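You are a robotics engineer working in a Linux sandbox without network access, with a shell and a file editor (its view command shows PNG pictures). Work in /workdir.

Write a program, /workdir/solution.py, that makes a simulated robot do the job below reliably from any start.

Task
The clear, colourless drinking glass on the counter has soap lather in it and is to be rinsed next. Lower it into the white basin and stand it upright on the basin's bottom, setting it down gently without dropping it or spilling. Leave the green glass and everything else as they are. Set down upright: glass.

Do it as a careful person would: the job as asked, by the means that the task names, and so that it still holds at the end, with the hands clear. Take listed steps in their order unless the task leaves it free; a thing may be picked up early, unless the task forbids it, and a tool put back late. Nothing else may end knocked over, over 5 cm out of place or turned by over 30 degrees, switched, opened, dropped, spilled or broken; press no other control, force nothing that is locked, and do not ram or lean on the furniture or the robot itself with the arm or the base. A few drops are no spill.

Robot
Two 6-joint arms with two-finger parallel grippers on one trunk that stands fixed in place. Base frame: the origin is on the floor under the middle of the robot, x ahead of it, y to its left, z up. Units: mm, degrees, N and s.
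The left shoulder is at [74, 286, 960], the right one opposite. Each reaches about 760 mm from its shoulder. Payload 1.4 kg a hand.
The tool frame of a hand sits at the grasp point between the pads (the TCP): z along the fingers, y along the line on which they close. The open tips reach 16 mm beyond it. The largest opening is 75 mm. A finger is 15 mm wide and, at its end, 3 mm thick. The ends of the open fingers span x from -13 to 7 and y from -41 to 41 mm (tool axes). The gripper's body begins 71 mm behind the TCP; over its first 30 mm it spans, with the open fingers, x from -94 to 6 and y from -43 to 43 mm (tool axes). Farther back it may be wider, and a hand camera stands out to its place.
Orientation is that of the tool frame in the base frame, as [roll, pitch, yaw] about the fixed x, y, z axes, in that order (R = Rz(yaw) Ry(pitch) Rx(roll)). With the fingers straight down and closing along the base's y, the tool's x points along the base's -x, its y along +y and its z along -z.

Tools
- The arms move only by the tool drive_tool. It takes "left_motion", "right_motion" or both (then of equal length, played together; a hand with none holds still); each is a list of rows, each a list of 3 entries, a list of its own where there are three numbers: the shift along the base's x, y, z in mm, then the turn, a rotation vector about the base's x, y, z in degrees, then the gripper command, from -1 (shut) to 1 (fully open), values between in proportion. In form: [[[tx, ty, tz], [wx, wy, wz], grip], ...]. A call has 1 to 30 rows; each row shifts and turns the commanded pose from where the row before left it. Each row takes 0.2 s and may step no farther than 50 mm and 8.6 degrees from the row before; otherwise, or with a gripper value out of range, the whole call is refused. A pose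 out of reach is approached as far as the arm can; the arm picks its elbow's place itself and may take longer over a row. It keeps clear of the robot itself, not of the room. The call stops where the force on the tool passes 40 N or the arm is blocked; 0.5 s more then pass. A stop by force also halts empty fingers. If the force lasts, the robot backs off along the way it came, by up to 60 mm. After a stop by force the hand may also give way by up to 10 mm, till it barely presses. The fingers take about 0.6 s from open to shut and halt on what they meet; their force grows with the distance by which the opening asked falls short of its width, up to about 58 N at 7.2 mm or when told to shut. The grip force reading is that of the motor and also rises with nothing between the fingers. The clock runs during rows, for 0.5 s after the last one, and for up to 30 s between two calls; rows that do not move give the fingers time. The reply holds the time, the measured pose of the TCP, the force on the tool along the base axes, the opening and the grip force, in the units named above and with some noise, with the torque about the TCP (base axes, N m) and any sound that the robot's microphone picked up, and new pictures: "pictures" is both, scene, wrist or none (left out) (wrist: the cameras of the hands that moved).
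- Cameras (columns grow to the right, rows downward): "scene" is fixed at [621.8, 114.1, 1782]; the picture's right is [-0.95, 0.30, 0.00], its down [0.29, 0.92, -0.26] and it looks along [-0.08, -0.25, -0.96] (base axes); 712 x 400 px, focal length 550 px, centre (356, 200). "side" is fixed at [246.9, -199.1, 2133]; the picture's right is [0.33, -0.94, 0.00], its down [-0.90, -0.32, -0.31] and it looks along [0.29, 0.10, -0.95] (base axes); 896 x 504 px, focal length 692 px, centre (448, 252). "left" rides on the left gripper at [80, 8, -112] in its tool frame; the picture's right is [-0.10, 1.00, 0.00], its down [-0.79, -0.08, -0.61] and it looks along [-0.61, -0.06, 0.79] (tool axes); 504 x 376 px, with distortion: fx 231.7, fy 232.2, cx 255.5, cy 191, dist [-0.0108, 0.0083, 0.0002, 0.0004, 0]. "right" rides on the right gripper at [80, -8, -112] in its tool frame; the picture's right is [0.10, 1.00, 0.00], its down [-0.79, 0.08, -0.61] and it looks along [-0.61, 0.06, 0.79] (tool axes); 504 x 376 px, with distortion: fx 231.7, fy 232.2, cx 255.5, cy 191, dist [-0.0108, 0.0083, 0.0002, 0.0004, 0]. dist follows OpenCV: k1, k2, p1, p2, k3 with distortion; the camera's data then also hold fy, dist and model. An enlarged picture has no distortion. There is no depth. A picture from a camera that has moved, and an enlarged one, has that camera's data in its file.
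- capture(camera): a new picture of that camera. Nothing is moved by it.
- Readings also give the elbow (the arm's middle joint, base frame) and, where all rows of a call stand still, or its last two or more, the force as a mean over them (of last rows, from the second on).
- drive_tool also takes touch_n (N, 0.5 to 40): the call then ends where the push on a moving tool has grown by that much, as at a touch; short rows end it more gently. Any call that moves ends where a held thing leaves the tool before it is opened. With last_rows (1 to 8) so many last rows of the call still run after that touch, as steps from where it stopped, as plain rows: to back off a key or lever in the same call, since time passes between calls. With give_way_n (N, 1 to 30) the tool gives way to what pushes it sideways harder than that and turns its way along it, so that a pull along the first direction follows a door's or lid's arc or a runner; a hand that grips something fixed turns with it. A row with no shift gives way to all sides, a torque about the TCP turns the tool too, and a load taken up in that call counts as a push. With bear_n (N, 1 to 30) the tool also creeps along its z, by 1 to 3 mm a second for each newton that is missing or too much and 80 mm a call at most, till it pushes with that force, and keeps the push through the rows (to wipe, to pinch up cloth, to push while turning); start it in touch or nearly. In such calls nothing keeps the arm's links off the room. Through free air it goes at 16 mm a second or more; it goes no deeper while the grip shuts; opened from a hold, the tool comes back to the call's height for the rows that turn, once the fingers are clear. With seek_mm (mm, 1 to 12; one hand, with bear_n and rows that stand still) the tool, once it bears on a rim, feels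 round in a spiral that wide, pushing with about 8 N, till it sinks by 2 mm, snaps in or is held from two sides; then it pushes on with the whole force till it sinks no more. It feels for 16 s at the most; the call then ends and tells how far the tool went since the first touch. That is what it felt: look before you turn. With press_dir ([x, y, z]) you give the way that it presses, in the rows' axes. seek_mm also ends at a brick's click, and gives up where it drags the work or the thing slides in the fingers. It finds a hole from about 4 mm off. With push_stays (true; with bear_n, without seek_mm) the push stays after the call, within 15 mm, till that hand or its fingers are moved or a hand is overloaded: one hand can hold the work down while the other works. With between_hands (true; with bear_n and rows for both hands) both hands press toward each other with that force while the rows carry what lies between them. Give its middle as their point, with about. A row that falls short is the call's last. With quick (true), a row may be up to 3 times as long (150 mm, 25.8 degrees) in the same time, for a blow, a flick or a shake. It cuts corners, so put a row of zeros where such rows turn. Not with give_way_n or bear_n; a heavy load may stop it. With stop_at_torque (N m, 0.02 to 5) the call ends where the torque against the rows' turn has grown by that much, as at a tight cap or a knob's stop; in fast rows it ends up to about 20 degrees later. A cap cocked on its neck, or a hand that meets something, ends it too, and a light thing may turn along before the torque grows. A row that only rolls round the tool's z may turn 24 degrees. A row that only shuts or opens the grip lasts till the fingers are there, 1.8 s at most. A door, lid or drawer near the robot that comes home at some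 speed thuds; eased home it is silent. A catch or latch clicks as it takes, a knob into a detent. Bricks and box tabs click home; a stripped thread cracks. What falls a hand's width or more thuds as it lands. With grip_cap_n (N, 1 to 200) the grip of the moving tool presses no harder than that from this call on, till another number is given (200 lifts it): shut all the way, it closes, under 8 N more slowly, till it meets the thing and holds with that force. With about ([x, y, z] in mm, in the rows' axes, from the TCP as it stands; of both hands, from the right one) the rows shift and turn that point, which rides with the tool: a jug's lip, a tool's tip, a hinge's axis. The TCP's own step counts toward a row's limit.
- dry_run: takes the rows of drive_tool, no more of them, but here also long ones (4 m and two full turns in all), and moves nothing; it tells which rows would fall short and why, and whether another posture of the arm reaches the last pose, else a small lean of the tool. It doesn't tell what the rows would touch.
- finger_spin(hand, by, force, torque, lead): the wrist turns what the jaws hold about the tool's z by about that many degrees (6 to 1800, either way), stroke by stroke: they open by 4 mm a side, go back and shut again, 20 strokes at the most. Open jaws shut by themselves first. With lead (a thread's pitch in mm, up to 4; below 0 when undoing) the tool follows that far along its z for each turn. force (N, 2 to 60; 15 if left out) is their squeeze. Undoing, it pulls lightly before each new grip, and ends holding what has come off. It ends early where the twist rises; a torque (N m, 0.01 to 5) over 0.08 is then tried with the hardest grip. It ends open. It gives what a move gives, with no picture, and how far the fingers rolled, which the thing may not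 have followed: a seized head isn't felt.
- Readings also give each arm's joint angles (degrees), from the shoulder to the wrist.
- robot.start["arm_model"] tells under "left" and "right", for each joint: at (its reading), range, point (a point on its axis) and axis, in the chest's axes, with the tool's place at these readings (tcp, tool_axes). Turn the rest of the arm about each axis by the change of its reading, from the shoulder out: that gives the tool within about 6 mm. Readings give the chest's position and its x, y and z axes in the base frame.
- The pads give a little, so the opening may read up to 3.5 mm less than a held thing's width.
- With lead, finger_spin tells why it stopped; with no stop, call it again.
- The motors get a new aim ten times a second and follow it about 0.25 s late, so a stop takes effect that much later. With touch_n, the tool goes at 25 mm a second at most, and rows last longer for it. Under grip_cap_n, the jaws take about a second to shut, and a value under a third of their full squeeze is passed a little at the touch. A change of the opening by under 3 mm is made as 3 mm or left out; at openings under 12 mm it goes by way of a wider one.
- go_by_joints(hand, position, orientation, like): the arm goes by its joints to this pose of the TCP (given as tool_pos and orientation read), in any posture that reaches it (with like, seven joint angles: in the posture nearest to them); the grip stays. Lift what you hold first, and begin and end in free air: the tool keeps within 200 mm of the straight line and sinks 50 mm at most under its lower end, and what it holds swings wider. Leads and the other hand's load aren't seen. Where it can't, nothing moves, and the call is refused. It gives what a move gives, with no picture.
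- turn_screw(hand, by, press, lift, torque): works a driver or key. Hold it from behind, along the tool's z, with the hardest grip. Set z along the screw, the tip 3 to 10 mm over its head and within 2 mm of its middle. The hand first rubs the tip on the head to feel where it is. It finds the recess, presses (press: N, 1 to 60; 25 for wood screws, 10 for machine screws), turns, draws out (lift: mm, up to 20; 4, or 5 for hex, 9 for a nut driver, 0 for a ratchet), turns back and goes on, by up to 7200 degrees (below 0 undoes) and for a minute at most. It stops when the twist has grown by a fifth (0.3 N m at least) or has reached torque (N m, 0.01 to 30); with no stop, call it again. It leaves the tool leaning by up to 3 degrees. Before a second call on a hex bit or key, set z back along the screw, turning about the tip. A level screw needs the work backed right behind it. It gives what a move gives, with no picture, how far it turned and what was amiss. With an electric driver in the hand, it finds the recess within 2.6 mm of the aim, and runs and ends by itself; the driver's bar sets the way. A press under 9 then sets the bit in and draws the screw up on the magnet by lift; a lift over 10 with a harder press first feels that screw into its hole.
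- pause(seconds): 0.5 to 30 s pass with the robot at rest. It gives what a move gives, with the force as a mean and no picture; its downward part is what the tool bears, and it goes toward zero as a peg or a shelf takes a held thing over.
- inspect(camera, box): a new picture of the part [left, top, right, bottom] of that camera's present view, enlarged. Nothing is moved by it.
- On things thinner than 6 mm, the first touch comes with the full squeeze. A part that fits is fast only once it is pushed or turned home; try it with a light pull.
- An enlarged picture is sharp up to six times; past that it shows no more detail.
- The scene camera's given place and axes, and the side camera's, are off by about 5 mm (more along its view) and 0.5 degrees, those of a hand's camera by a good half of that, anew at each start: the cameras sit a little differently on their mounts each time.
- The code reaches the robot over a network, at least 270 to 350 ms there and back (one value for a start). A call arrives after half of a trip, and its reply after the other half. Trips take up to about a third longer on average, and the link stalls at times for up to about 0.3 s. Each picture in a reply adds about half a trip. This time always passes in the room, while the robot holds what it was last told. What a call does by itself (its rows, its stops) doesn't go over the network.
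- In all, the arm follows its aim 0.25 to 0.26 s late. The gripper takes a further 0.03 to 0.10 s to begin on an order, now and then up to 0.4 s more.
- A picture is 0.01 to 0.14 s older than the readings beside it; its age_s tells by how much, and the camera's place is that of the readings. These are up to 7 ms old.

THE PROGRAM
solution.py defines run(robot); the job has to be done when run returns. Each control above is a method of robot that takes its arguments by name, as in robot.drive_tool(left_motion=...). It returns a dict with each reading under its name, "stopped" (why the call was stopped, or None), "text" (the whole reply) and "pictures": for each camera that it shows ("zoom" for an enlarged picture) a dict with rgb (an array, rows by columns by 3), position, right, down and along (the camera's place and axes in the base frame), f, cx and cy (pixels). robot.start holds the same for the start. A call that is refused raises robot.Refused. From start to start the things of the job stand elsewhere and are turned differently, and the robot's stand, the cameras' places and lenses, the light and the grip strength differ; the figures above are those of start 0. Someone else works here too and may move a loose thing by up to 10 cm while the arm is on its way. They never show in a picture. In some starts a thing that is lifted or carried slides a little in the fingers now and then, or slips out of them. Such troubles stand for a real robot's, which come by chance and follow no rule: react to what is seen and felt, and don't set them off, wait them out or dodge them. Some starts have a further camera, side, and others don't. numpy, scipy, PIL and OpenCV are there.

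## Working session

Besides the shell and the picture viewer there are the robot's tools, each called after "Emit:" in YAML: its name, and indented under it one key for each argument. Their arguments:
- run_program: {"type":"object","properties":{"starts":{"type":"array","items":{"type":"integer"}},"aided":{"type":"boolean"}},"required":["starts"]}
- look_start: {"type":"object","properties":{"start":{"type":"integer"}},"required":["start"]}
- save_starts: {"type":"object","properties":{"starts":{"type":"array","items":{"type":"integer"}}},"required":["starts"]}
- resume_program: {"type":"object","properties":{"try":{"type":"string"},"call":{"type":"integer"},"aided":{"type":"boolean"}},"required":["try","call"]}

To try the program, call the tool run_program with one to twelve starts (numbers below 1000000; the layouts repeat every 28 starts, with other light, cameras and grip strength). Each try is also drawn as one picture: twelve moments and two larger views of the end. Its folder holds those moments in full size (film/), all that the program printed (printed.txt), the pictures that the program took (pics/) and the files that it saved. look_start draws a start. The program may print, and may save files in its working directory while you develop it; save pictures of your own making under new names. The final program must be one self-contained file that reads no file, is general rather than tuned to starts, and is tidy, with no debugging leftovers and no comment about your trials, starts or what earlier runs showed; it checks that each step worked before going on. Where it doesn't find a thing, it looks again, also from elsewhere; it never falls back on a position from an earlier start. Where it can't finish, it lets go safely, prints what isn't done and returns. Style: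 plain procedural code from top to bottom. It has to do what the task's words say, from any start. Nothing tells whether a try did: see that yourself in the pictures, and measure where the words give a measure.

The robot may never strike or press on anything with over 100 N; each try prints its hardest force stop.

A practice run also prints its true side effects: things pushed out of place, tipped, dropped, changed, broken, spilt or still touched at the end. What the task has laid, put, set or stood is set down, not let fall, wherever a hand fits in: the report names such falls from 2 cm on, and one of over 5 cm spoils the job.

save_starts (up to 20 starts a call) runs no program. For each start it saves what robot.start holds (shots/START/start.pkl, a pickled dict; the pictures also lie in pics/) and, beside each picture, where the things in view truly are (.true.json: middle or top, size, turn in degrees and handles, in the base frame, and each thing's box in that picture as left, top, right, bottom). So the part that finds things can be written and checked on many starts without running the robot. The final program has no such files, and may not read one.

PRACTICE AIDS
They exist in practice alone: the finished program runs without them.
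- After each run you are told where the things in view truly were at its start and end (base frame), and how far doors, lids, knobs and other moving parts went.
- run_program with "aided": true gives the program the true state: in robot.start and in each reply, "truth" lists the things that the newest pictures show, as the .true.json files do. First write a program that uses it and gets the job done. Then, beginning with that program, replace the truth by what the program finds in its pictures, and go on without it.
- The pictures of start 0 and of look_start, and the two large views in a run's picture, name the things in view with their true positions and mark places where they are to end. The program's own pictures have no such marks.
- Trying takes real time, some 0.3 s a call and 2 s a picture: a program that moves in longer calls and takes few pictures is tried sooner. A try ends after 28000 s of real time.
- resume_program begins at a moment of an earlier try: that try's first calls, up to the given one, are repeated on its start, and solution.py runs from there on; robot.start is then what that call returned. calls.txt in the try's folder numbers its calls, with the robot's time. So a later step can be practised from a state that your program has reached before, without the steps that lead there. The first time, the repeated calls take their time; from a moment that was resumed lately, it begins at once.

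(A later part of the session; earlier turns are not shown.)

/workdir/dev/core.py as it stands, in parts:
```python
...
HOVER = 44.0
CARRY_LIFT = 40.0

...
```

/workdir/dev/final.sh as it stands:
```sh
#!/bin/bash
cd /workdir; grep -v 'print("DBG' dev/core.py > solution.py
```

Emit:
run_program:
  starts: [54321,808081,424243,70707,20011,8191]
  aided: true

```text
start 54321: the program ran to its end; ended at 181 s after 79 calls; force stops 0; side effects: none; picture: runs/035_start54321/film.png
truly, at the start (base frame, mm): glass middle [670.0, -399.0, 862.0], turned -117.0 degrees; basin middle [667.0, 103.0, 719.0], turned -90.0 degrees; microfibre cloth middle [534.0, -227.0, 827.0], its own corners [[467.0, -148.0, 821.0], [465.0, -161.0, 823.0], [461.0, -159.0, 827.0], [472.0, -151.0, 831.0]], 27% lying open; notice card middle [477.0, -420.0, 820.0], turned -90.0 degrees; glass middle [686.0, -170.0, 857.0], turned -80.0 degrees
truly, at the end (base frame, mm): glass middle [678.0, 154.0, 720.0], turned -97.0 degrees; basin middle [667.0, 103.0, 719.0], turned -90.0 degrees; notice card middle [477.0, -420.0, 820.0], turned -90.0 degrees; microfibre cloth middle [534.0, -227.0, 827.0], its own corners [[467.0, -148.0, 821.0], [465.0, -161.0, 823.0], [461.0, -159.0, 827.0], [472.0, -151.0, 831.0]], 27% lying open
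truly, parts that move: drain stopper turns from 0 (shut) to 90 (open) degrees: 90 at the start, 90 to 90 on the way, 90 at the end; tap lever turns from 0 (shut) to 25 (open) degrees: -0 at the start, -0 to -0 on the way, -0 at the end; temperature lever turns from -45 (shut) to 45 (open) degrees: -3 at the start, -3 to -3 on the way, -3 at the end; socket lid turns from 0 (shut) to 100 (open) degrees: -0 at the start, -0 to -0 on the way, -0 at the end; foam soap pump slides from 0 (shut) to 15 (open) mm: -0 at the start, -0 to -0 on the way, -0 at the end; left cupboard door turns from 0 (shut) to 90 (open) degrees: 0 at the start, 0 to 0 on the way, 0 at the end
The clear glass stands upright in the basin.

start 808081: the program ran to its end; ended at 180 s after 78 calls; force stops 0; side effects: none; picture: runs/035_start808081/film.png
truly, at the start (base frame, mm): glass middle [670.0, -399.0, 862.0], turned -117.0 degrees; basin middle [667.0, 103.0, 719.0], turned -90.0 degrees; microfibre cloth middle [534.0, -227.0, 827.0], its own corners [[467.0, -148.0, 821.0], [465.0, -161.0, 823.0], [461.0, -159.0, 827.0], [472.0, -151.0, 831.0]], 27% lying open; notice card middle [477.0, -420.0, 820.0], turned -90.0 degrees; glass middle [686.0, -170.0, 857.0], turned -80.0 degrees
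truly, at the end (base frame, mm): glass middle [674.0, 159.0, 720.0], turned -77.0 degrees; basin middle [667.0, 103.0, 719.0], turned -90.0 degrees; notice card middle [477.0, -420.0, 820.0], turned -90.0 degrees; microfibre cloth middle [534.0, -227.0, 827.0], its own corners [[467.0, -148.0, 821.0], [465.0, -161.0, 823.0], [461.0, -159.0, 827.0], [472.0, -151.0, 831.0]], 27% lying open
truly, parts that move: drain stopper turns from 0 (shut) to 90 (open) degrees: 90 at the start, 90 to 90 on the way, 90 at the end; tap lever turns from 0 (shut) to 25 (open) degrees: -0 at the start, -0 to -0 on the way, -0 at the end; temperature lever turns from -45 (shut) to 45 (open) degrees: -3 at the start, -3 to -3 on the way, -3 at the end; socket lid turns from 0 (shut) to 100 (open) degrees: -0 at the start, -0 to -0 on the way, -0 at the end; foam soap pump slides from 0 (shut) to 15 (open) mm: -0 at the start, -0 to -0 on the way, -0 at the end; left cupboard door turns from 0 (shut) to 90 (open) degrees: 0 at the start, 0 to 0 on the way, 0 at the end
The clear glass stands upright in the basin.

start 424243: the program ran to its end; ended at 178 s after 72 calls; force stops 0; side effects: none; picture: runs/035_start424243/film.png
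truly, at the start (base frame, mm): glass middle [695.0, -380.0, 862.0], turned -160.0 degrees; basin middle [717.0, 103.0, 719.0], turned -90.0 degrees; microfibre cloth middle [584.0, -227.0, 827.0], its own corners [[517.0, -148.0, 821.0], [515.0, -161.0, 823.0], [511.0, -159.0, 827.0], [522.0, -151.0, 831.0]], 27% lying open; notice card middle [527.0, -420.0, 820.0], turned -90.0 degrees; glass middle [736.0, -191.0, 857.0], turned -80.0 degrees
truly, at the end (base frame, mm): glass middle [727.0, 150.0, 720.0], turned -132.0 degrees; basin middle [717.0, 103.0, 719.0], turned -90.0 degrees; notice card middle [527.0, -420.0, 820.0], turned -90.0 degrees; microfibre cloth middle [584.0, -227.0, 827.0], its own corners [[517.0, -148.0, 821.0], [515.0, -161.0, 823.0], [511.0, -159.0, 827.0], [522.0, -151.0, 831.0]], 27% lying open
truly, parts that move: drain stopper turns from 0 (shut) to 90 (open) degrees: 90 at the start, 90 to 90 on the way, 90 at the end; socket lid turns from 0 (shut) to 100 (open) degrees: -0 at the start, -0 to -0 on the way, -0 at the end; foam soap pump slides from 0 (shut) to 15 (open) mm: -0 at the start, -0 to -0 on the way, -0 at the end; tap lever turns from 0 (shut) to 25 (open) degrees: -0 at the start, -0 to -0 on the way, -0 at the end; temperature lever turns from -45 (shut) to 45 (open) degrees: -3 at the start, -3 to -3 on the way, -3 at the end; left cupboard door turns from 0 (shut) to 90 (open) degrees: 0 at the start, 0 to 0 on the way, 0 at the end
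The clear glass stands upright in the basin.

start 70707: the program ran to its end; ended at 174 s after 74 calls; force stops 0; side effects: none; picture: runs/035_start70707/film.png
truly, at the start (base frame, mm): glass middle [702.0, -357.0, 862.0], turned 35.0 degrees; basin middle [667.0, 103.0, 719.0], turned -90.0 degrees; microfibre cloth middle [534.0, -227.0, 827.0], its own corners [[467.0, -148.0, 821.0], [465.0, -161.0, 823.0], [461.0, -159.0, 827.0], [472.0, -151.0, 831.0]], 27% lying open; notice card middle [477.0, -420.0, 820.0], turned -90.0 degrees; glass middle [686.0, -167.0, 857.0], turned -80.0 degrees
truly, at the end (base frame, mm): glass middle [680.0, 155.0, 720.0], turned 70.0 degrees; basin middle [667.0, 103.0, 719.0], turned -90.0 degrees; notice card middle [477.0, -420.0, 820.0], turned -90.0 degrees; microfibre cloth middle [534.0, -227.0, 827.0], its own corners [[467.0, -148.0, 821.0], [465.0, -161.0, 823.0], [461.0, -159.0, 827.0], [472.0, -151.0, 831.0]], 27% lying open
truly, parts that move: drain stopper turns from 0 (shut) to 90 (open) degrees: 90 at the start, 90 to 90 on the way, 90 at the end; tap lever turns from 0 (shut) to 25 (open) degrees: -0 at the start, -0 to -0 on the way, -0 at the end; temperature lever turns from -45 (shut) to 45 (open) degrees: -3 at the start, -3 to -3 on the way, -3 at the end; socket lid turns from 0 (shut) to 100 (open) degrees: -0 at the start, -0 to -0 on the way, -0 at the end; foam soap pump slides from 0 (shut) to 15 (open) mm: -0 at the start, -0 to -0 on the way, -0 at the end; left cupboard door turns from 0 (shut) to 90 (open) degrees: 0 at the start, 0 to 0 on the way, 0 at the end
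The clear glass stands upright in the basin.

start 20011: the program ran to its end; ended at 183 s after 77 calls; force stops 0; side effects: none; picture: runs/035_start20011/film.png
truly, at the start (base frame, mm): glass middle [668.0, -396.0, 862.0], turned 62.0 degrees; basin middle [667.0, 103.0, 719.0], turned -90.0 degrees; microfibre cloth middle [534.0, -227.0, 827.0], its own corners [[467.0, -148.0, 821.0], [465.0, -161.0, 823.0], [461.0, -159.0, 827.0], [472.0, -151.0, 831.0]], 27% lying open; notice card middle [477.0, -420.0, 820.0], turned -90.0 degrees; glass middle [686.0, -168.0, 857.0], turned -80.0 degrees
truly, at the end (base frame, mm): glass middle [674.0, 152.0, 719.0], turned 90.0 degrees; basin middle [667.0, 103.0, 719.0], turned -90.0 degrees; notice card middle [477.0, -420.0, 820.0], turned -90.0 degrees; microfibre cloth middle [534.0, -227.0, 827.0], its own corners [[467.0, -148.0, 821.0], [465.0, -161.0, 823.0], [461.0, -159.0, 827.0], [472.0, -151.0, 831.0]], 27% lying open
truly, parts that move: drain stopper turns from 0 (shut) to 90 (open) degrees: 90 at the start, 90 to 90 on the way, 90 at the end; tap lever turns from 0 (shut) to 25 (open) degrees: -0 at the start, -0 to -0 on the way, -0 at the end; temperature lever turns from -45 (shut) to 45 (open) degrees: -3 at the start, -3 to -3 on the way, -3 at the end; socket lid turns from 0 (shut) to 100 (open) degrees: -0 at the start, -0 to -0 on the way, -0 at the end; foam soap pump slides from 0 (shut) to 15 (open) mm: -0 at the start, -0 to -0 on the way, -0 at the end; left cupboard door turns from 0 (shut) to 90 (open) degrees: 0 at the start, 0 to 0 on the way, 0 at the end
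The clear glass stands upright in the basin.

start 8191: the program ran to its end; ended at 181 s after 77 calls; force stops 0; side effects: none; picture: runs/035_start8191/film.png
truly, at the start (base frame, mm): glass middle [695.0, -380.0, 862.0], turned -160.0 degrees; basin middle [717.0, 103.0, 719.0], turned -90.0 degrees; microfibre cloth middle [584.0, -227.0, 827.0], its own corners [[517.0, -148.0, 821.0], [515.0, -161.0, 823.0], [511.0, -159.0, 827.0], [522.0, -151.0, 831.0]], 27% lying open; notice card middle [527.0, -420.0, 820.0], turned -90.0 degrees; glass middle [736.0, -191.0, 857.0], turned -80.0 degrees
truly, at the end (base frame, mm): glass middle [729.0, 141.0, 720.0], turned -105.0 degrees; basin middle [717.0, 103.0, 719.0], turned -90.0 degrees; notice card middle [527.0, -420.0, 820.0], turned -90.0 degrees; microfibre cloth middle [584.0, -227.0, 827.0], its own corners [[517.0, -148.0, 821.0], [515.0, -161.0, 823.0], [511.0, -159.0, 827.0], [522.0, -151.0, 831.0]], 27% lying open
truly, parts that move: drain stopper turns from 0 (shut) to 90 (open) degrees: 90 at the start, 90 to 90 on the way, 90 at the end; socket lid turns from 0 (shut) to 100 (open) degrees: -0 at the start, -0 to -0 on the way, -0 at the end; foam soap pump slides from 0 (shut) to 15 (open) mm: -0 at the start, -0 to -0 on the way, -0 at the end; tap lever turns from 0 (shut) to 25 (open) degrees: -0 at the start, -0 to -0 on the way, -0 at the end; temperature lever turns from -45 (shut) to 45 (open) degrees: -3 at the start, -3 to -3 on the way, -3 at the end; left cupboard door turns from 0 (shut) to 90 (open) degrees: 0 at the start, 0 to 0 on the way, 0 at the end
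The clear glass stands upright in the basin.
```

```bash
cd /workdir && for s in 54321 808081 424243 70707 20011 8191; do echo == $s; grep -E 'DBG (off|rest)' runs/035_start$s/trace.txt | awk '{ if ($2=="rest") printf "REST %.0f\n", $3; else print }' | sed 's/DBG off //; s/  */ /g' | awk '{k=$1 $2; if ($2!=3) printf "%s | ", $0; if ($1=="REST") print ""}' | sed 's/foot /f/g; s/tilt /t/g; s/el /e/g; s/\.0//g'; done
```

```text
== 54321
r 6 [-15.6 -33.5 -20.6] f828 t3 e41 | r 4 [-14.9 -32.3 -20.5] f851 t2 e39.2 | r 35 [ -9.8 -34.8 -19.1] f849 t2 e58.9 | r 35 [ -5.4 -33.8 -18.4] f852 t2 e77.5 | r 35 [ -0.5 -31.2 -17.5] f856 t2 e95.7 | r 35 [ 5.5 -26.3 -17. ] f860 t2 e111.4 | r 35 [ 7.2 -24.3 -16.1] f860 t2 e114.2 | r 31 [ 10.3 -19.3 -16.6] f859 t2 e98.2 | r 31 [ 13. -14.2 -16.7] f857 t2 e81.1 | r 31 [ 15.4 -11. -17.3] f856 t2 e62 | r 31 [ 15.9 -9.8 -17. ] f856 t2 e47.5 | r 2 [ 15.8 -10.3 -17.4] f862 t1 e44.5 | r 4 [ 14.7 -8.8 -17.8] f840 t1 e50.9 | REST 0 | 
r 2 [ 16.2 -7.7 -15.6] f818 t4 e59.9 | l 5 [ 22.3 20.7 -38. ] f851 t4 e118 | l 23 [ 23.5 18.8 -38.6] f839 t5 e104.6 | l 23 [ 25.7 15.9 -38.6] f835 t5 e88.7 | l 23 [ 26.2 13.4 -39.9] f831 t4 e75.1 | l 19 [ 26.2 13.4 -39.8] f791 t5 e64.1 | l 19 [ 26.8 14. -40.7] f762 t4 e49.6 | l 19 [ 26.4 13.9 -40.6] f755 t4 e45.8 | l 4 [ 27.4 13.8 -39.9] f715 t4 e50.4 | l 4 [ 27.2 13.9 -39.9] f692 t4 e52.1 | 
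l 2 [ 28.6 15.7 -39.3] f678 t2 e54.1 | == 808081
r 5 [-17.1 -28.4 -12.6] f842 t3 e49.1 | r 33 [-13.9 -31.4 -11.6] f845 t3 e68.2 | r 33 [ -9.5 -31.5 -10.8] f850 t3 e88.2 | r 33 [ -5.3 -29.4 -9.9] f853 t3 e105.4 | r 33 [ 0.8 -23.5 -9.5] f855 t4 e120 | r 33 [ 0.8 -23.5 -9.4] f855 t4 e120 | r 31 [ 5.6 -19.8 -9.4] f852 t3 e104.2 | r 31 [ 8.7 -15.4 -9.8] f853 t3 e85.7 | r 31 [ 9.7 -11.8 -10.3] f853 t3 e65.9 | r 31 [ 11.8 -11.4 -10.3] f852 t3 e51.5 | r 2 [ 10.9 -10.8 -10.4] f861 t3 e49.4 | r 5 [ 11.8 -10.5 -10.6] f839 t3 e55.9 | REST -0 | 
r 2 [11.5 -9.8 -8.1] f816 t7 e65 | l 5 [ 20.4 21.8 -29.8] f852 t3 e122.2 | l 4 [ 20.3 22.8 -29.9] f848 t4 e118.8 | l 22 [ 23. 19.1 -30.5] f841 t4 e105.3 | l 22 [ 24.6 16.3 -30.3] f838 t3 e89.1 | l 22 [ 25.8 14.6 -31.3] f836 t3 e78 | l 18 [ 25.9 14.5 -31.2] f795 t3 e67.2 | l 18 [ 25.8 14.2 -31.9] f763 t3 e52.9 | l 18 [ 26. 14.6 -31.2] f760 t2 e51.6 | l 4 [ 26.3 15.9 -32.3] f714 t2 e55.4 | l 2 [ 25.9 14.6 -32. ] f723 t2 e53.5 | l 5 [ 26.3 17.1 -31.7] f691 t3 e56.4 | REST 0 | 
l 2 [ 29.1 17.4 -29.8] f678 t1 e58.3 | == 424243
r 5 [ -7. -28.6 -29.7] f853 t3 e45.1 | r 29 [ -6.2 -31.7 -29.9] f841 t3 e65.7 | r 29 [ -2.3 -33.2 -29.2] f844 t3 e85.8 | r 29 [ 2.8 -33.5 -28. ] f847 t2 e102.9 | r 29 [ 7.5 -34.1 -28.2] f850 t2 e111 | r 27 [ 13.8 -33. -29.1] f847 t2 e94.4 | r 27 [ 18.3 -30.9 -31.3] f847 t2 e75.4 | r 27 [ 21.7 -29.7 -31.9] f846 t3 e56 | r 27 [ 22.4 -28.5 -32.5] f847 t3 e50.7 | r 2 [ 21.8 -27.5 -32.6] f862 t3 e47.8 | r 5 [ 21.8 -28.8 -32.6] f833 t3 e54.4 | REST 6 | 
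r 2 [ 22.1 -27.5 -31.8] f819 t4 e60 | l 5 [ 18.8 25. -41.4] f851 t3 e121.9 | l 22 [ 20.5 22.4 -41.4] f839 t4 e107.3 | l 22 [ 22.6 18.2 -41.5] f834 t4 e90.4 | l 22 [ 24.3 16.3 -41.9] f832 t4 e78.2 | l 18 [ 23.8 16.3 -42.2] f806 t4 e62.6 | l 18 [ 24.1 15.8 -43.1] f789 t4 e43.1 | l 18 [ 23.9 15. -43.1] f786 t4 e41.3 | l 6 [ 23.9 16.1 -42.4] f713 t4 e47.5 | l 2 [ 24.4 16.4 -44.5] f716 t4 e47.1 | l 5 [ 25.1 16.8 -42.7] f692 t4 e48.6 | REST 1 | 
l 2 [ 25.7 15.2 -41.9] f676 t4 e48.4 | == 70707
r 5 [-10.8 -33.3 -22.7] f844 t2 e45.5 | r 35 [ -7.3 -32.8 -22.6] f846 t2 e66.8 | r 35 [ -3.3 -33. -21.9] f848 t2 e86 | r 35 [ 1.2 -31.6 -21.4] f853 t2 e104.3 | r 35 [ 6.4 -29. -21.1] f854 t3 e120.1 | r 35 [ 8.5 -27.5 -20.4] f857 t3 e123.6 | r 30 [ 13.2 -23.6 -21.5] f853 t3 e109 | r 30 [ 16.5 -19.6 -23.4] f853 t3 e91.4 | r 30 [ 19. -16.6 -23.8] f851 t3 e72.6 | r 30 [ 19.7 -14.5 -25.2] f851 t3 e58.9 | r 2 [ 20. -15.1 -25.7] f856 t2 e59 | r 4 [ 20. -15.1 -24.9] f833 t2 e62.7 | REST 4 | 
r 2 [ 19.2 -12.7 -24.1] f817 t5 e67.5 | l 5 [ 25. 26. -36.9] f853 t2 e119.8 | l 22 [ 26.8 21.8 -36.2] f843 t3 e105.2 | l 22 [ 29.1 18.2 -35.5] f841 t3 e88.6 | l 22 [ 29.8 16.9 -35.7] f838 t2 e78.3 | l 19 [ 30.5 16.1 -35.3] f796 t2 e68 | l 19 [ 30.2 16.3 -36. ] f762 t3 e53.6 | l 19 [ 30.5 15.7 -36.6] f754 t3 e50 | l 4 [ 30.7 16.6 -36.2] f715 t3 e57 | l 2 [ 30.7 17.1 -36. ] f723 t3 e54.2 | l 5 [ 31.5 17.5 -35.1] f696 t3 e56.1 | REST -0 | 
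l 2 [ 32.3 17.9 -35.6] f678 t2 e56.8 | == 20011
r 5 [ -7.9 -33.5 -25.4] f848 t2 e47.1 | r 2 [ -8.1 -35.1 -24.6] f848 t2 e47.9 | r 2 [ -8.4 -36.4 -25.2] f850 t2 e48.3 | r 32 [ -5.8 -36.1 -25. ] f850 t2 e67.2 | r 32 [ -1.9 -34.8 -24.7] f852 t2 e87.6 | r 32 [ 3.2 -31.6 -24.4] f856 t2 e103.9 | r 32 [ 9.1 -29.5 -25.1] f858 t2 e115.9 | r 30 [ 13.8 -26.1 -26.7] f857 t2 e100.2 | r 30 [ 18.6 -23.3 -27.1] f854 t2 e83.2 | r 30 [ 21.9 -20.3 -28.8] f853 t2 e63.3 | r 30 [ 22.8 -19.9 -28.8] f853 t2 e50.8 | r 2 [ 22.7 -19.6 -29.3] f860 t2 e49.2 | r 5 [ 21.6 -19.9 -30.1] f830 t1 e56.5 | REST 6 | 
r 2 [ 21.7 -18.2 -28.4] f818 t3 e61.7 | l 5 [ 20.4 26.9 -38.7] f854 t3 e118.5 | l 22 [ 21.9 22.9 -37.8] f842 t4 e106 | l 22 [ 23.2 19.4 -38.2] f837 t4 e90.6 | l 22 [ 24.6 17.6 -38.3] f833 t4 e80.3 | l 18 [ 24.7 17.9 -39.2] f790 t4 e69.5 | l 18 [ 24.3 17.4 -39.4] f754 t4 e56.6 | l 18 [ 23.9 17.2 -38.9] f749 t4 e54.9 | l 4 [ 24.3 18.4 -38.5] f714 t4 e59.1 | l 2 [ 25.1 17.8 -39.5] f723 t4 e57.5 | l 5 [ 24.8 18.7 -38.8] f695 t4 e60.3 | REST -0 | 
l 2 [ 26. 17.4 -38.4] f677 t4 e61 | == 8191
r 7 [ -3.6 -34. -44.1] f843 t5 e40.5 | r 31 [ -2.3 -37.4 -45.1] f844 t4 e59.8 | r 31 [ 1. -37.9 -45.4] f848 t4 e77.9 | r 31 [ 6.4 -36.8 -43.4] f850 t4 e95.7 | r 31 [ 11.9 -36.1 -44.2] f852 t3 e107.1 | r 27 [ 18.6 -33. -45.2] f850 t3 e89.4 | r 27 [ 24.2 -31.4 -45.5] f852 t3 e70.9 | r 27 [ 27.4 -29. -47. ] f852 t3 e51 | r 27 [ 27.9 -28.1 -47.3] f851 t3 e45.5 | r 2 [ 26.7 -28.2 -47.9] f853 t3 e44.8 | r 4 [ 26.2 -27.9 -48.2] f833 t3 e50.8 | REST 4 | 
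r 2 [ 28.5 -27. -47.3] f819 t2 e59.8 | l 5 [ 18.3 25.6 -42.7] f850 t4 e120.4 | l 21 [ 20.2 22.2 -42.4] f838 t5 e106.4 | l 21 [ 22.8 18.8 -42.8] f833 t5 e89.1 | l 21 [ 23.1 17. -42.8] f831 t5 e78.7 | l 18 [ 23.8 15.7 -43.7] f807 t6 e62.2 | l 18 [ 23.5 15.8 -43.6] f787 t5 e45.5 | l 18 [ 23.1 15.5 -44.5] f785 t5 e43.3 | l 6 [ 23.4 18.4 -44.3] f713 t5 e49.2 | l 4 [ 24.3 15.9 -43.9] f698 t4 e47.2 | REST 2 | 
l 2 [ 24.9 15.5 -43.2] f678 t4 e45.3 | 
```

```bash
cd /workdir && sed -i 's/^CARRY_LIFT = 40.0/CARRY_LIFT = 44.0  # clear of the cloth, yet low over the counter/' dev/core.py && dev/final.sh && grep -c DBG solution.py; awk 'length > 120' solution.py; python -m pyflakes solution.py 2>/dev/null; md5sum solution.py; sed -n 28,42p solution.py; cp solution.py dev/final_v2.py
```

```text
0
399ef2cfee15d935966f6a29ad4a8a86  solution.py
SURE_COVER = 0.58  # the share of a rim that has to show as a line for it to count without a colour

# The arms and the pinch.
JOINTS = [0, 1, 3, 4, 5, 6]
LEAST_BEND = 26.0  # a straighter elbow makes the arm unsteady
MOST_JOINT_STEP = np.array([3.0, 1.5, 2.5])  # per row, for shoulder and elbow; faster, the hand strays from its reading
FRICTION_LAG = np.array([0.25, 0.9, 0.7, 0.4, 0.5, 0.3])
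FIRST_DOUBT, LEAST_DOUBT = 13.0, 7.5  # how far a hand may be tipped from its reading, at first and once corrected
CAMERA_BODY, CAMERA_RADIUS = np.array([86.0, 0.0, -120.0]), 20.0
PINCH_RADIUS, PINCH_DEPTH, WALL_TAPER = 35.5, 9.0, 5.0
ENTRY_OPENING = 44.0
FIRM_OPENING = 3.3  # the opening grows with the depth of the pinch, as the wall is curved
HOVER = 44.0
CARRY_LIFT = 44.0  # clear of the cloth, yet low over the counter
```

Emit:
run_program:
  starts: [1400,1401,1402,1403,1404,1405,1406,1407,1408,1409,1410,1411]
  aided: false

```text
start 1400: the program ran to its end; ended at 175 s after 70 calls; force stops 0; side effects: none; picture: runs/036_start1400/film.png
truly, at the start (base frame, mm): glass middle [706.0, -319.0, 862.0], turned 35.0 degrees; basin middle [667.0, 103.0, 719.0], turned -90.0 degrees; microfibre cloth middle [534.0, -227.0, 827.0], its own corners [[467.0, -148.0, 821.0], [465.0, -161.0, 823.0], [461.0, -159.0, 827.0], [472.0, -151.0, 831.0]], 27% lying open; notice card middle [477.0, -420.0, 820.0], turned -90.0 degrees; glass middle [686.0, -191.0, 857.0], turned -80.0 degrees
truly, at the end (base frame, mm): glass middle [671.0, 149.0, 719.0], turned 60.0 degrees; basin middle [667.0, 103.0, 719.0], turned -90.0 degrees; notice card middle [477.0, -420.0, 820.0], turned -90.0 degrees; microfibre cloth middle [534.0, -227.0, 827.0], its own corners [[467.0, -148.0, 821.0], [465.0, -161.0, 823.0], [461.0, -159.0, 827.0], [472.0, -151.0, 831.0]], 27% lying open
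truly, parts that move: drain stopper turns from 0 (shut) to 90 (open) degrees: 90 at the start, 90 to 90 on the way, 90 at the end; tap lever turns from 0 (shut) to 25 (open) degrees: -0 at the start, -0 to -0 on the way, -0 at the end; temperature lever turns from -45 (shut) to 45 (open) degrees: -3 at the start, -3 to -3 on the way, -3 at the end; socket lid turns from 0 (shut) to 100 (open) degrees: -0 at the start, -0 to -0 on the way, -0 at the end; foam soap pump slides from 0 (shut) to 15 (open) mm: -0 at the start, -0 to -0 on the way, -0 at the end
The clear glass stands upright in the basin.

start 1401: the program ran to its end; ended at 181 s after 76 calls; force stops 0; side effects: none; picture: runs/036_start1401/film.png
truly, at the start (base frame, mm): glass middle [670.0, -399.0, 862.0], turned -117.0 degrees; basin middle [667.0, 103.0, 719.0], turned -90.0 degrees; microfibre cloth middle [534.0, -227.0, 827.0], its own corners [[467.0, -148.0, 821.0], [465.0, -161.0, 823.0], [461.0, -159.0, 827.0], [472.0, -151.0, 831.0]], 27% lying open; notice card middle [477.0, -420.0, 820.0], turned -90.0 degrees; glass middle [686.0, -170.0, 857.0], turned -80.0 degrees
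truly, at the end (base frame, mm): glass middle [676.0, 155.0, 720.0], turned -77.0 degrees; basin middle [667.0, 103.0, 719.0], turned -90.0 degrees; notice card middle [477.0, -420.0, 820.0], turned -90.0 degrees; microfibre cloth middle [534.0, -227.0, 827.0], its own corners [[467.0, -148.0, 821.0], [465.0, -161.0, 823.0], [461.0, -159.0, 827.0], [472.0, -151.0, 831.0]], 27% lying open
truly, parts that move: drain stopper turns from 0 (shut) to 90 (open) degrees: 90 at the start, 90 to 90 on the way, 90 at the end; tap lever turns from 0 (shut) to 25 (open) degrees: -0 at the start, -0 to -0 on the way, -0 at the end; temperature lever turns from -45 (shut) to 45 (open) degrees: -3 at the start, -3 to -3 on the way, -3 at the end; socket lid turns from 0 (shut) to 100 (open) degrees: -0 at the start, -0 to -0 on the way, -0 at the end; foam soap pump slides from 0 (shut) to 15 (open) mm: -0 at the start, -0 to -0 on the way, -0 at the end; left cupboard door turns from 0 (shut) to 90 (open) degrees: 0 at the start, 0 to 0 on the way, 0 at the end
The clear glass stands upright in the basin.

start 1402: the program ran to its end; ended at 161 s after 65 calls; force stops 0; side effects: none; picture: runs/036_start1402/film.png
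truly, at the start (base frame, mm): glass middle [581.0, -448.0, 862.0], turned -79.0 degrees; basin middle [667.0, 53.0, 719.0], turned -90.0 degrees; microfibre cloth middle [534.0, -277.0, 827.0], its own corners [[467.0, -198.0, 821.0], [465.0, -211.0, 823.0], [461.0, -209.0, 827.0], [472.0, -201.0, 831.0]], 27% lying open; notice card middle [477.0, -470.0, 820.0], turned -90.0 degrees; glass middle [686.0, -241.0, 857.0], turned -80.0 degrees
truly, at the end (base frame, mm): glass middle [673.0, 102.0, 719.0], turned -17.0 degrees; basin middle [667.0, 53.0, 719.0], turned -90.0 degrees; microfibre cloth middle [534.0, -277.0, 827.0], its own corners [[467.0, -198.0, 821.0], [465.0, -211.0, 823.0], [461.0, -209.0, 827.0], [472.0, -201.0, 831.0]], 27% lying open; notice card middle [477.0, -470.0, 820.0], turned -90.0 degrees; glass middle [686.0, -241.0, 857.0], turned -80.0 degrees
truly, parts that move: drain stopper turns from 0 (shut) to 90 (open) degrees: 90 at the start, 90 to 90 on the way, 90 at the end; tap lever turns from 0 (shut) to 25 (open) degrees: -0 at the start, -0 to -0 on the way, -0 at the end; socket lid turns from 0 (shut) to 100 (open) degrees: -0 at the start, -0 to -0 on the way, -0 at the end; foam soap pump slides from 0 (shut) to 15 (open) mm: -0 at the start, -0 to -0 on the way, -0 at the end; temperature lever turns from -45 (shut) to 45 (open) degrees: -3 at the start, -3 to -3 on the way, -3 at the end
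The clear glass stands upright in the basin.

start 1403: the program ran to its end; ended at 173 s after 70 calls; force stops 0; side effects: none; picture: runs/036_start1403/film.png
truly, at the start (base frame, mm): glass middle [690.0, -335.0, 862.0], turned 129.0 degrees; basin middle [667.0, 103.0, 719.0], turned -90.0 degrees; microfibre cloth middle [534.0, -227.0, 827.0], its own corners [[467.0, -148.0, 821.0], [465.0, -161.0, 823.0], [461.0, -159.0, 827.0], [472.0, -151.0, 831.0]], 27% lying open; notice card middle [477.0, -420.0, 820.0], turned -90.0 degrees; glass middle [686.0, -175.0, 857.0], turned -80.0 degrees
truly, at the end (base frame, mm): glass middle [674.0, 159.0, 720.0], turned 164.0 degrees; basin middle [667.0, 103.0, 719.0], turned -90.0 degrees; notice card middle [477.0, -420.0, 820.0], turned -90.0 degrees; microfibre cloth middle [534.0, -227.0, 827.0], its own corners [[467.0, -148.0, 821.0], [465.0, -161.0, 823.0], [461.0, -159.0, 827.0], [472.0, -151.0, 831.0]], 27% lying open
truly, parts that move: drain stopper turns from 0 (shut) to 90 (open) degrees: 90 at the start, 90 to 90 on the way, 90 at the end; tap lever turns from 0 (shut) to 25 (open) degrees: -0 at the start, -0 to -0 on the way, -0 at the end; temperature lever turns from -45 (shut) to 45 (open) degrees: -3 at the start, -3 to -3 on the way, -3 at the end; foam soap pump slides from 0 (shut) to 15 (open) mm: -0 at the start, -0 to -0 on the way, -0 at the end; socket lid turns from 0 (shut) to 100 (open) degrees: -0 at the start, -0 to -0 on the way, -0 at the end; left cupboard door turns from 0 (shut) to 90 (open) degrees: 0 at the start, 0 to 0 on the way, 0 at the end
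The clear glass stands upright in the basin.

start 1404: the program ran to its end; ended at 157 s after 62 calls; force stops 0; side effects: none; picture: runs/036_start1404/film.png
truly, at the start (base frame, mm): glass middle [593.0, -364.0, 862.0], turned 106.0 degrees; basin middle [667.0, 103.0, 719.0], turned -90.0 degrees; microfibre cloth middle [534.0, -227.0, 827.0], its own corners [[467.0, -148.0, 821.0], [465.0, -161.0, 823.0], [461.0, -159.0, 827.0], [472.0, -151.0, 831.0]], 27% lying open; notice card middle [477.0, -420.0, 820.0], turned -90.0 degrees; glass middle [686.0, -191.0, 857.0], turned -80.0 degrees
truly, at the end (base frame, mm): glass middle [679.0, 159.0, 720.0], turned 148.0 degrees; basin middle [667.0, 103.0, 719.0], turned -90.0 degrees; notice card middle [477.0, -420.0, 820.0], turned -90.0 degrees; microfibre cloth middle [534.0, -227.0, 827.0], its own corners [[467.0, -148.0, 821.0], [465.0, -161.0, 823.0], [461.0, -159.0, 827.0], [472.0, -151.0, 831.0]], 27% lying open
truly, parts that move: drain stopper turns from 0 (shut) to 90 (open) degrees: 90 at the start, 90 to 90 on the way, 90 at the end; tap lever turns from 0 (shut) to 25 (open) degrees: -0 at the start, -0 to -0 on the way, -0 at the end; temperature lever turns from -45 (shut) to 45 (open) degrees: -3 at the start, -3 to -3 on the way, -3 at the end; socket lid turns from 0 (shut) to 100 (open) degrees: -0 at the start, -0 to -0 on the way, -0 at the end; foam soap pump slides from 0 (shut) to 15 (open) mm: -0 at the start, -0 to -0 on the way, -0 at the end; left cupboard door turns from 0 (shut) to 90 (open) degrees: 0 at the start, 0 to 0 on the way, 0 at the end
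The clear glass stands upright in the basin.

start 1405: the program ran to its end; ended at 164 s after 64 calls; force stops 0; side effects: none; picture: runs/036_start1405/film.png
truly, at the start (base frame, mm): glass middle [674.0, -388.0, 862.0], turned 160.0 degrees; basin middle [667.0, 53.0, 719.0], turned -90.0 degrees; microfibre cloth middle [534.0, -277.0, 827.0], its own corners [[467.0, -198.0, 821.0], [465.0, -211.0, 823.0], [461.0, -209.0, 827.0], [472.0, -201.0, 831.0]], 27% lying open; notice card middle [477.0, -470.0, 820.0], turned -90.0 degrees; glass middle [686.0, -241.0, 857.0], turned -80.0 degrees
truly, at the end (base frame, mm): glass middle [676.0, 104.0, 720.0], turned -151.0 degrees; basin middle [667.0, 53.0, 719.0], turned -90.0 degrees; microfibre cloth middle [534.0, -277.0, 827.0], its own corners [[467.0, -198.0, 821.0], [465.0, -211.0, 823.0], [461.0, -209.0, 827.0], [472.0, -201.0, 831.0]], 27% lying open; notice card middle [477.0, -470.0, 820.0], turned -90.0 degrees
truly, parts that move: drain stopper turns from 0 (shut) to 90 (open) degrees: 90 at the start, 90 to 90 on the way, 90 at the end; tap lever turns from 0 (shut) to 25 (open) degrees: -0 at the start, -0 to -0 on the way, -0 at the end; temperature lever turns from -45 (shut) to 45 (open) degrees: -3 at the start, -3 to -3 on the way, -3 at the end; foam soap pump slides from 0 (shut) to 15 (open) mm: -0 at the start, -0 to -0 on the way, -0 at the end; socket lid turns from 0 (shut) to 100 (open) degrees: -0 at the start, -0 to -0 on the way, -0 at the end; left cupboard door turns from 0 (shut) to 90 (open) degrees: 0 at the start, 0 to 0 on the way, 0 at the end
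The clear glass stands upright in the basin.

start 1406: the program ran to its end; ended at 162 s after 65 calls; force stops 0; side effects: none; picture: runs/036_start1406/film.png
truly, at the start (base frame, mm): glass middle [633.0, -399.0, 862.0], turned 172.0 degrees; basin middle [667.0, 103.0, 719.0], turned -90.0 degrees; microfibre cloth middle [534.0, -227.0, 827.0], its own corners [[467.0, -148.0, 821.0], [465.0, -161.0, 823.0], [461.0, -159.0, 827.0], [472.0, -151.0, 831.0]], 27% lying open; notice card middle [477.0, -420.0, 820.0], turned -90.0 degrees; glass middle [686.0, -191.0, 857.0], turned -80.0 degrees
truly, at the end (base frame, mm): glass middle [675.0, 156.0, 720.0], turned -159.0 degrees; basin middle [667.0, 103.0, 719.0], turned -90.0 degrees; notice card middle [477.0, -420.0, 820.0], turned -90.0 degrees; microfibre cloth middle [534.0, -227.0, 827.0], its own corners [[467.0, -148.0, 821.0], [465.0, -161.0, 823.0], [461.0, -159.0, 827.0], [472.0, -151.0, 831.0]], 27% lying open
truly, parts that move: drain stopper turns from 0 (shut) to 90 (open) degrees: 90 at the start, 90 to 90 on the way, 90 at the end; tap lever turns from 0 (shut) to 25 (open) degrees: -0 at the start, -0 to -0 on the way, -0 at the end; temperature lever turns from -45 (shut) to 45 (open) degrees: -3 at the start, -3 to -3 on the way, -3 at the end; socket lid turns from 0 (shut) to 100 (open) degrees: -0 at the start, -0 to -0 on the way, -0 at the end; foam soap pump slides from 0 (shut) to 15 (open) mm: -0 at the start, -0 to -0 on the way, -0 at the end; left cupboard door turns from 0 (shut) to 90 (open) degrees: 0 at the start, 0 to 0 on the way, 0 at the end
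The clear glass stands upright in the basin.

start 1407: the program ran to its end; ended at 174 s after 71 calls; force stops 0; side effects: none; picture: runs/036_start1407/film.png
truly, at the start (base frame, mm): glass middle [702.0, -357.0, 862.0], turned 35.0 degrees; basin middle [667.0, 103.0, 719.0], turned -90.0 degrees; microfibre cloth middle [534.0, -227.0, 827.0], its own corners [[467.0, -148.0, 821.0], [465.0, -161.0, 823.0], [461.0, -159.0, 827.0], [472.0, -151.0, 831.0]], 27% lying open; notice card middle [477.0, -420.0, 820.0], turned -90.0 degrees; glass middle [686.0, -167.0, 857.0], turned -80.0 degrees
truly, at the end (base frame, mm): glass middle [685.0, 154.0, 720.0], turned 96.0 degrees; basin middle [667.0, 103.0, 719.0], turned -90.0 degrees; notice card middle [477.0, -420.0, 820.0], turned -90.0 degrees; microfibre cloth middle [534.0, -227.0, 827.0], its own corners [[467.0, -148.0, 821.0], [465.0, -161.0, 823.0], [461.0, -159.0, 827.0], [472.0, -151.0, 831.0]], 27% lying open
truly, parts that move: drain stopper turns from 0 (shut) to 90 (open) degrees: 90 at the start, 90 to 90 on the way, 90 at the end; tap lever turns from 0 (shut) to 25 (open) degrees: -0 at the start, -0 to -0 on the way, -0 at the end; temperature lever turns from -45 (shut) to 45 (open) degrees: -3 at the start, -3 to -3 on the way, -3 at the end; socket lid turns from 0 (shut) to 100 (open) degrees: -0 at the start, -0 to -0 on the way, -0 at the end; foam soap pump slides from 0 (shut) to 15 (open) mm: -0 at the start, -0 to -0 on the way, -0 at the end
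The clear glass stands upright in the basin.

start 1408: the program ran to its end; ended at 172 s after 69 calls; force stops 0; side effects: none; picture: runs/036_start1408/film.png
truly, at the start (base frame, mm): glass middle [698.0, -329.0, 862.0], turned -130.0 degrees; basin middle [667.0, 103.0, 719.0], turned -90.0 degrees; microfibre cloth middle [534.0, -227.0, 827.0], its own corners [[467.0, -148.0, 821.0], [465.0, -161.0, 823.0], [461.0, -159.0, 827.0], [472.0, -151.0, 831.0]], 27% lying open; notice card middle [477.0, -420.0, 820.0], turned -90.0 degrees; glass middle [686.0, -166.0, 857.0], turned -80.0 degrees
truly, at the end (base frame, mm): glass middle [675.0, 153.0, 720.0], turned -97.0 degrees; basin middle [667.0, 103.0, 719.0], turned -90.0 degrees; notice card middle [477.0, -420.0, 820.0], turned -90.0 degrees; microfibre cloth middle [534.0, -227.0, 827.0], its own corners [[467.0, -148.0, 821.0], [465.0, -161.0, 823.0], [461.0, -159.0, 827.0], [472.0, -151.0, 831.0]], 27% lying open
truly, parts that move: drain stopper turns from 0 (shut) to 90 (open) degrees: 90 at the start, 90 to 90 on the way, 90 at the end; tap lever turns from 0 (shut) to 25 (open) degrees: -0 at the start, -0 to -0 on the way, -0 at the end; temperature lever turns from -45 (shut) to 45 (open) degrees: -3 at the start, -3 to -3 on the way, -3 at the end; socket lid turns from 0 (shut) to 100 (open) degrees: -0 at the start, -0 to -0 on the way, -0 at the end; foam soap pump slides from 0 (shut) to 15 (open) mm: -0 at the start, -0 to -0 on the way, -0 at the end
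The clear glass stands upright in the basin.

start 1409: the program ran to its end; ended at 165 s after 66 calls; force stops 0; side effects: none; picture: runs/036_start1409/film.png
truly, at the start (base frame, mm): glass middle [593.0, -377.0, 862.0], turned 101.0 degrees; basin middle [667.0, 103.0, 719.0], turned -90.0 degrees; microfibre cloth middle [534.0, -227.0, 827.0], its own corners [[467.0, -148.0, 821.0], [465.0, -161.0, 823.0], [461.0, -159.0, 827.0], [472.0, -151.0, 831.0]], 27% lying open; notice card middle [477.0, -420.0, 820.0], turned -90.0 degrees; glass middle [686.0, -191.0, 857.0], turned -80.0 degrees
truly, at the end (base frame, mm): glass middle [674.0, 150.0, 719.0], turned 144.0 degrees; basin middle [667.0, 103.0, 719.0], turned -90.0 degrees; notice card middle [477.0, -420.0, 820.0], turned -90.0 degrees; microfibre cloth middle [534.0, -227.0, 827.0], its own corners [[467.0, -148.0, 821.0], [465.0, -161.0, 823.0], [461.0, -159.0, 827.0], [472.0, -151.0, 831.0]], 27% lying open
truly, parts that move: drain stopper turns from 0 (shut) to 90 (open) degrees: 90 at the start, 90 to 90 on the way, 90 at the end; tap lever turns from 0 (shut) to 25 (open) degrees: -0 at the start, -0 to -0 on the way, -0 at the end; temperature lever turns from -45 (shut) to 45 (open) degrees: -3 at the start, -3 to -3 on the way, -3 at the end; socket lid turns from 0 (shut) to 100 (open) degrees: -0 at the start, -0 to -0 on the way, -0 at the end; foam soap pump slides from 0 (shut) to 15 (open) mm: -0 at the start, -0 to -0 on the way, -0 at the end
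The clear glass stands upright in the basin.

start 1410: the program ran to its end; ended at 177 s after 69 calls; force stops 0; side effects: none; picture: runs/036_start1410/film.png
truly, at the start (base frame, mm): glass middle [674.0, -334.0, 862.0], turned 126.0 degrees; basin middle [667.0, 103.0, 719.0], turned -90.0 degrees; microfibre cloth middle [534.0, -227.0, 827.0], its own corners [[467.0, -148.0, 821.0], [465.0, -161.0, 823.0], [461.0, -159.0, 827.0], [472.0, -151.0, 831.0]], 27% lying open; notice card middle [477.0, -420.0, 820.0], turned -90.0 degrees; glass middle [686.0, -168.0, 857.0], turned -80.0 degrees
truly, at the end (base frame, mm): glass middle [671.0, 158.0, 719.0], turned 161.0 degrees; basin middle [667.0, 103.0, 719.0], turned -90.0 degrees; notice card middle [477.0, -420.0, 820.0], turned -90.0 degrees; microfibre cloth middle [534.0, -227.0, 827.0], its own corners [[467.0, -148.0, 821.0], [465.0, -161.0, 823.0], [461.0, -159.0, 827.0], [472.0, -151.0, 831.0]], 27% lying open
truly, parts that move: drain stopper turns from 0 (shut) to 90 (open) degrees: 90 at the start, 90 to 90 on the way, 90 at the end; tap lever turns from 0 (shut) to 25 (open) degrees: -0 at the start, -0 to -0 on the way, -0 at the end; temperature lever turns from -45 (shut) to 45 (open) degrees: -3 at the start, -3 to -3 on the way, -3 at the end; foam soap pump slides from 0 (shut) to 15 (open) mm: -0 at the start, -0 to -0 on the way, -0 at the end; socket lid turns from 0 (shut) to 100 (open) degrees: -0 at the start, -0 to -0 on the way, -0 at the end; left cupboard door turns from 0 (shut) to 90 (open) degrees: 0 at the start, 0 to 0 on the way, 0 at the end
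The clear glass stands upright in the basin.

start 1411: the program ran to its end; ended at 166 s after 65 calls; force stops 0; side effects: none; picture: runs/036_start1411/film.png
truly, at the start (base frame, mm): glass middle [666.0, -378.0, 862.0], turned 0.0 degrees; basin middle [667.0, 53.0, 719.0], turned -90.0 degrees; microfibre cloth middle [534.0, -277.0, 827.0], its own corners [[467.0, -198.0, 821.0], [465.0, -211.0, 823.0], [461.0, -209.0, 827.0], [472.0, -201.0, 831.0]], 27% lying open; notice card middle [477.0, -470.0, 820.0], turned -90.0 degrees; glass middle [686.0, -228.0, 857.0], turned -80.0 degrees
truly, at the end (base frame, mm): glass middle [677.0, 99.0, 720.0], turned 36.0 degrees; basin middle [667.0, 53.0, 719.0], turned -90.0 degrees; microfibre cloth middle [534.0, -277.0, 827.0], its own corners [[467.0, -198.0, 821.0], [465.0, -211.0, 823.0], [461.0, -209.0, 827.0], [472.0, -201.0, 831.0]], 27% lying open; notice card middle [477.0, -470.0, 820.0], turned -90.0 degrees
truly, parts that move: drain stopper turns from 0 (shut) to 90 (open) degrees: 90 at the start, 90 to 90 on the way, 90 at the end; tap lever turns from 0 (shut) to 25 (open) degrees: -0 at the start, -0 to -0 on the way, -0 at the end; foam soap pump slides from 0 (shut) to 15 (open) mm: -0 at the start, -0 to -0 on the way, -0 at the end; socket lid turns from 0 (shut) to 100 (open) degrees: -0 at the start, -0 to -0 on the way, -0 at the end; temperature lever turns from -45 (shut) to 45 (open) degrees: -3 at the start, -3 to -3 on the way, -3 at the end
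The clear glass stands upright in the basin.
```

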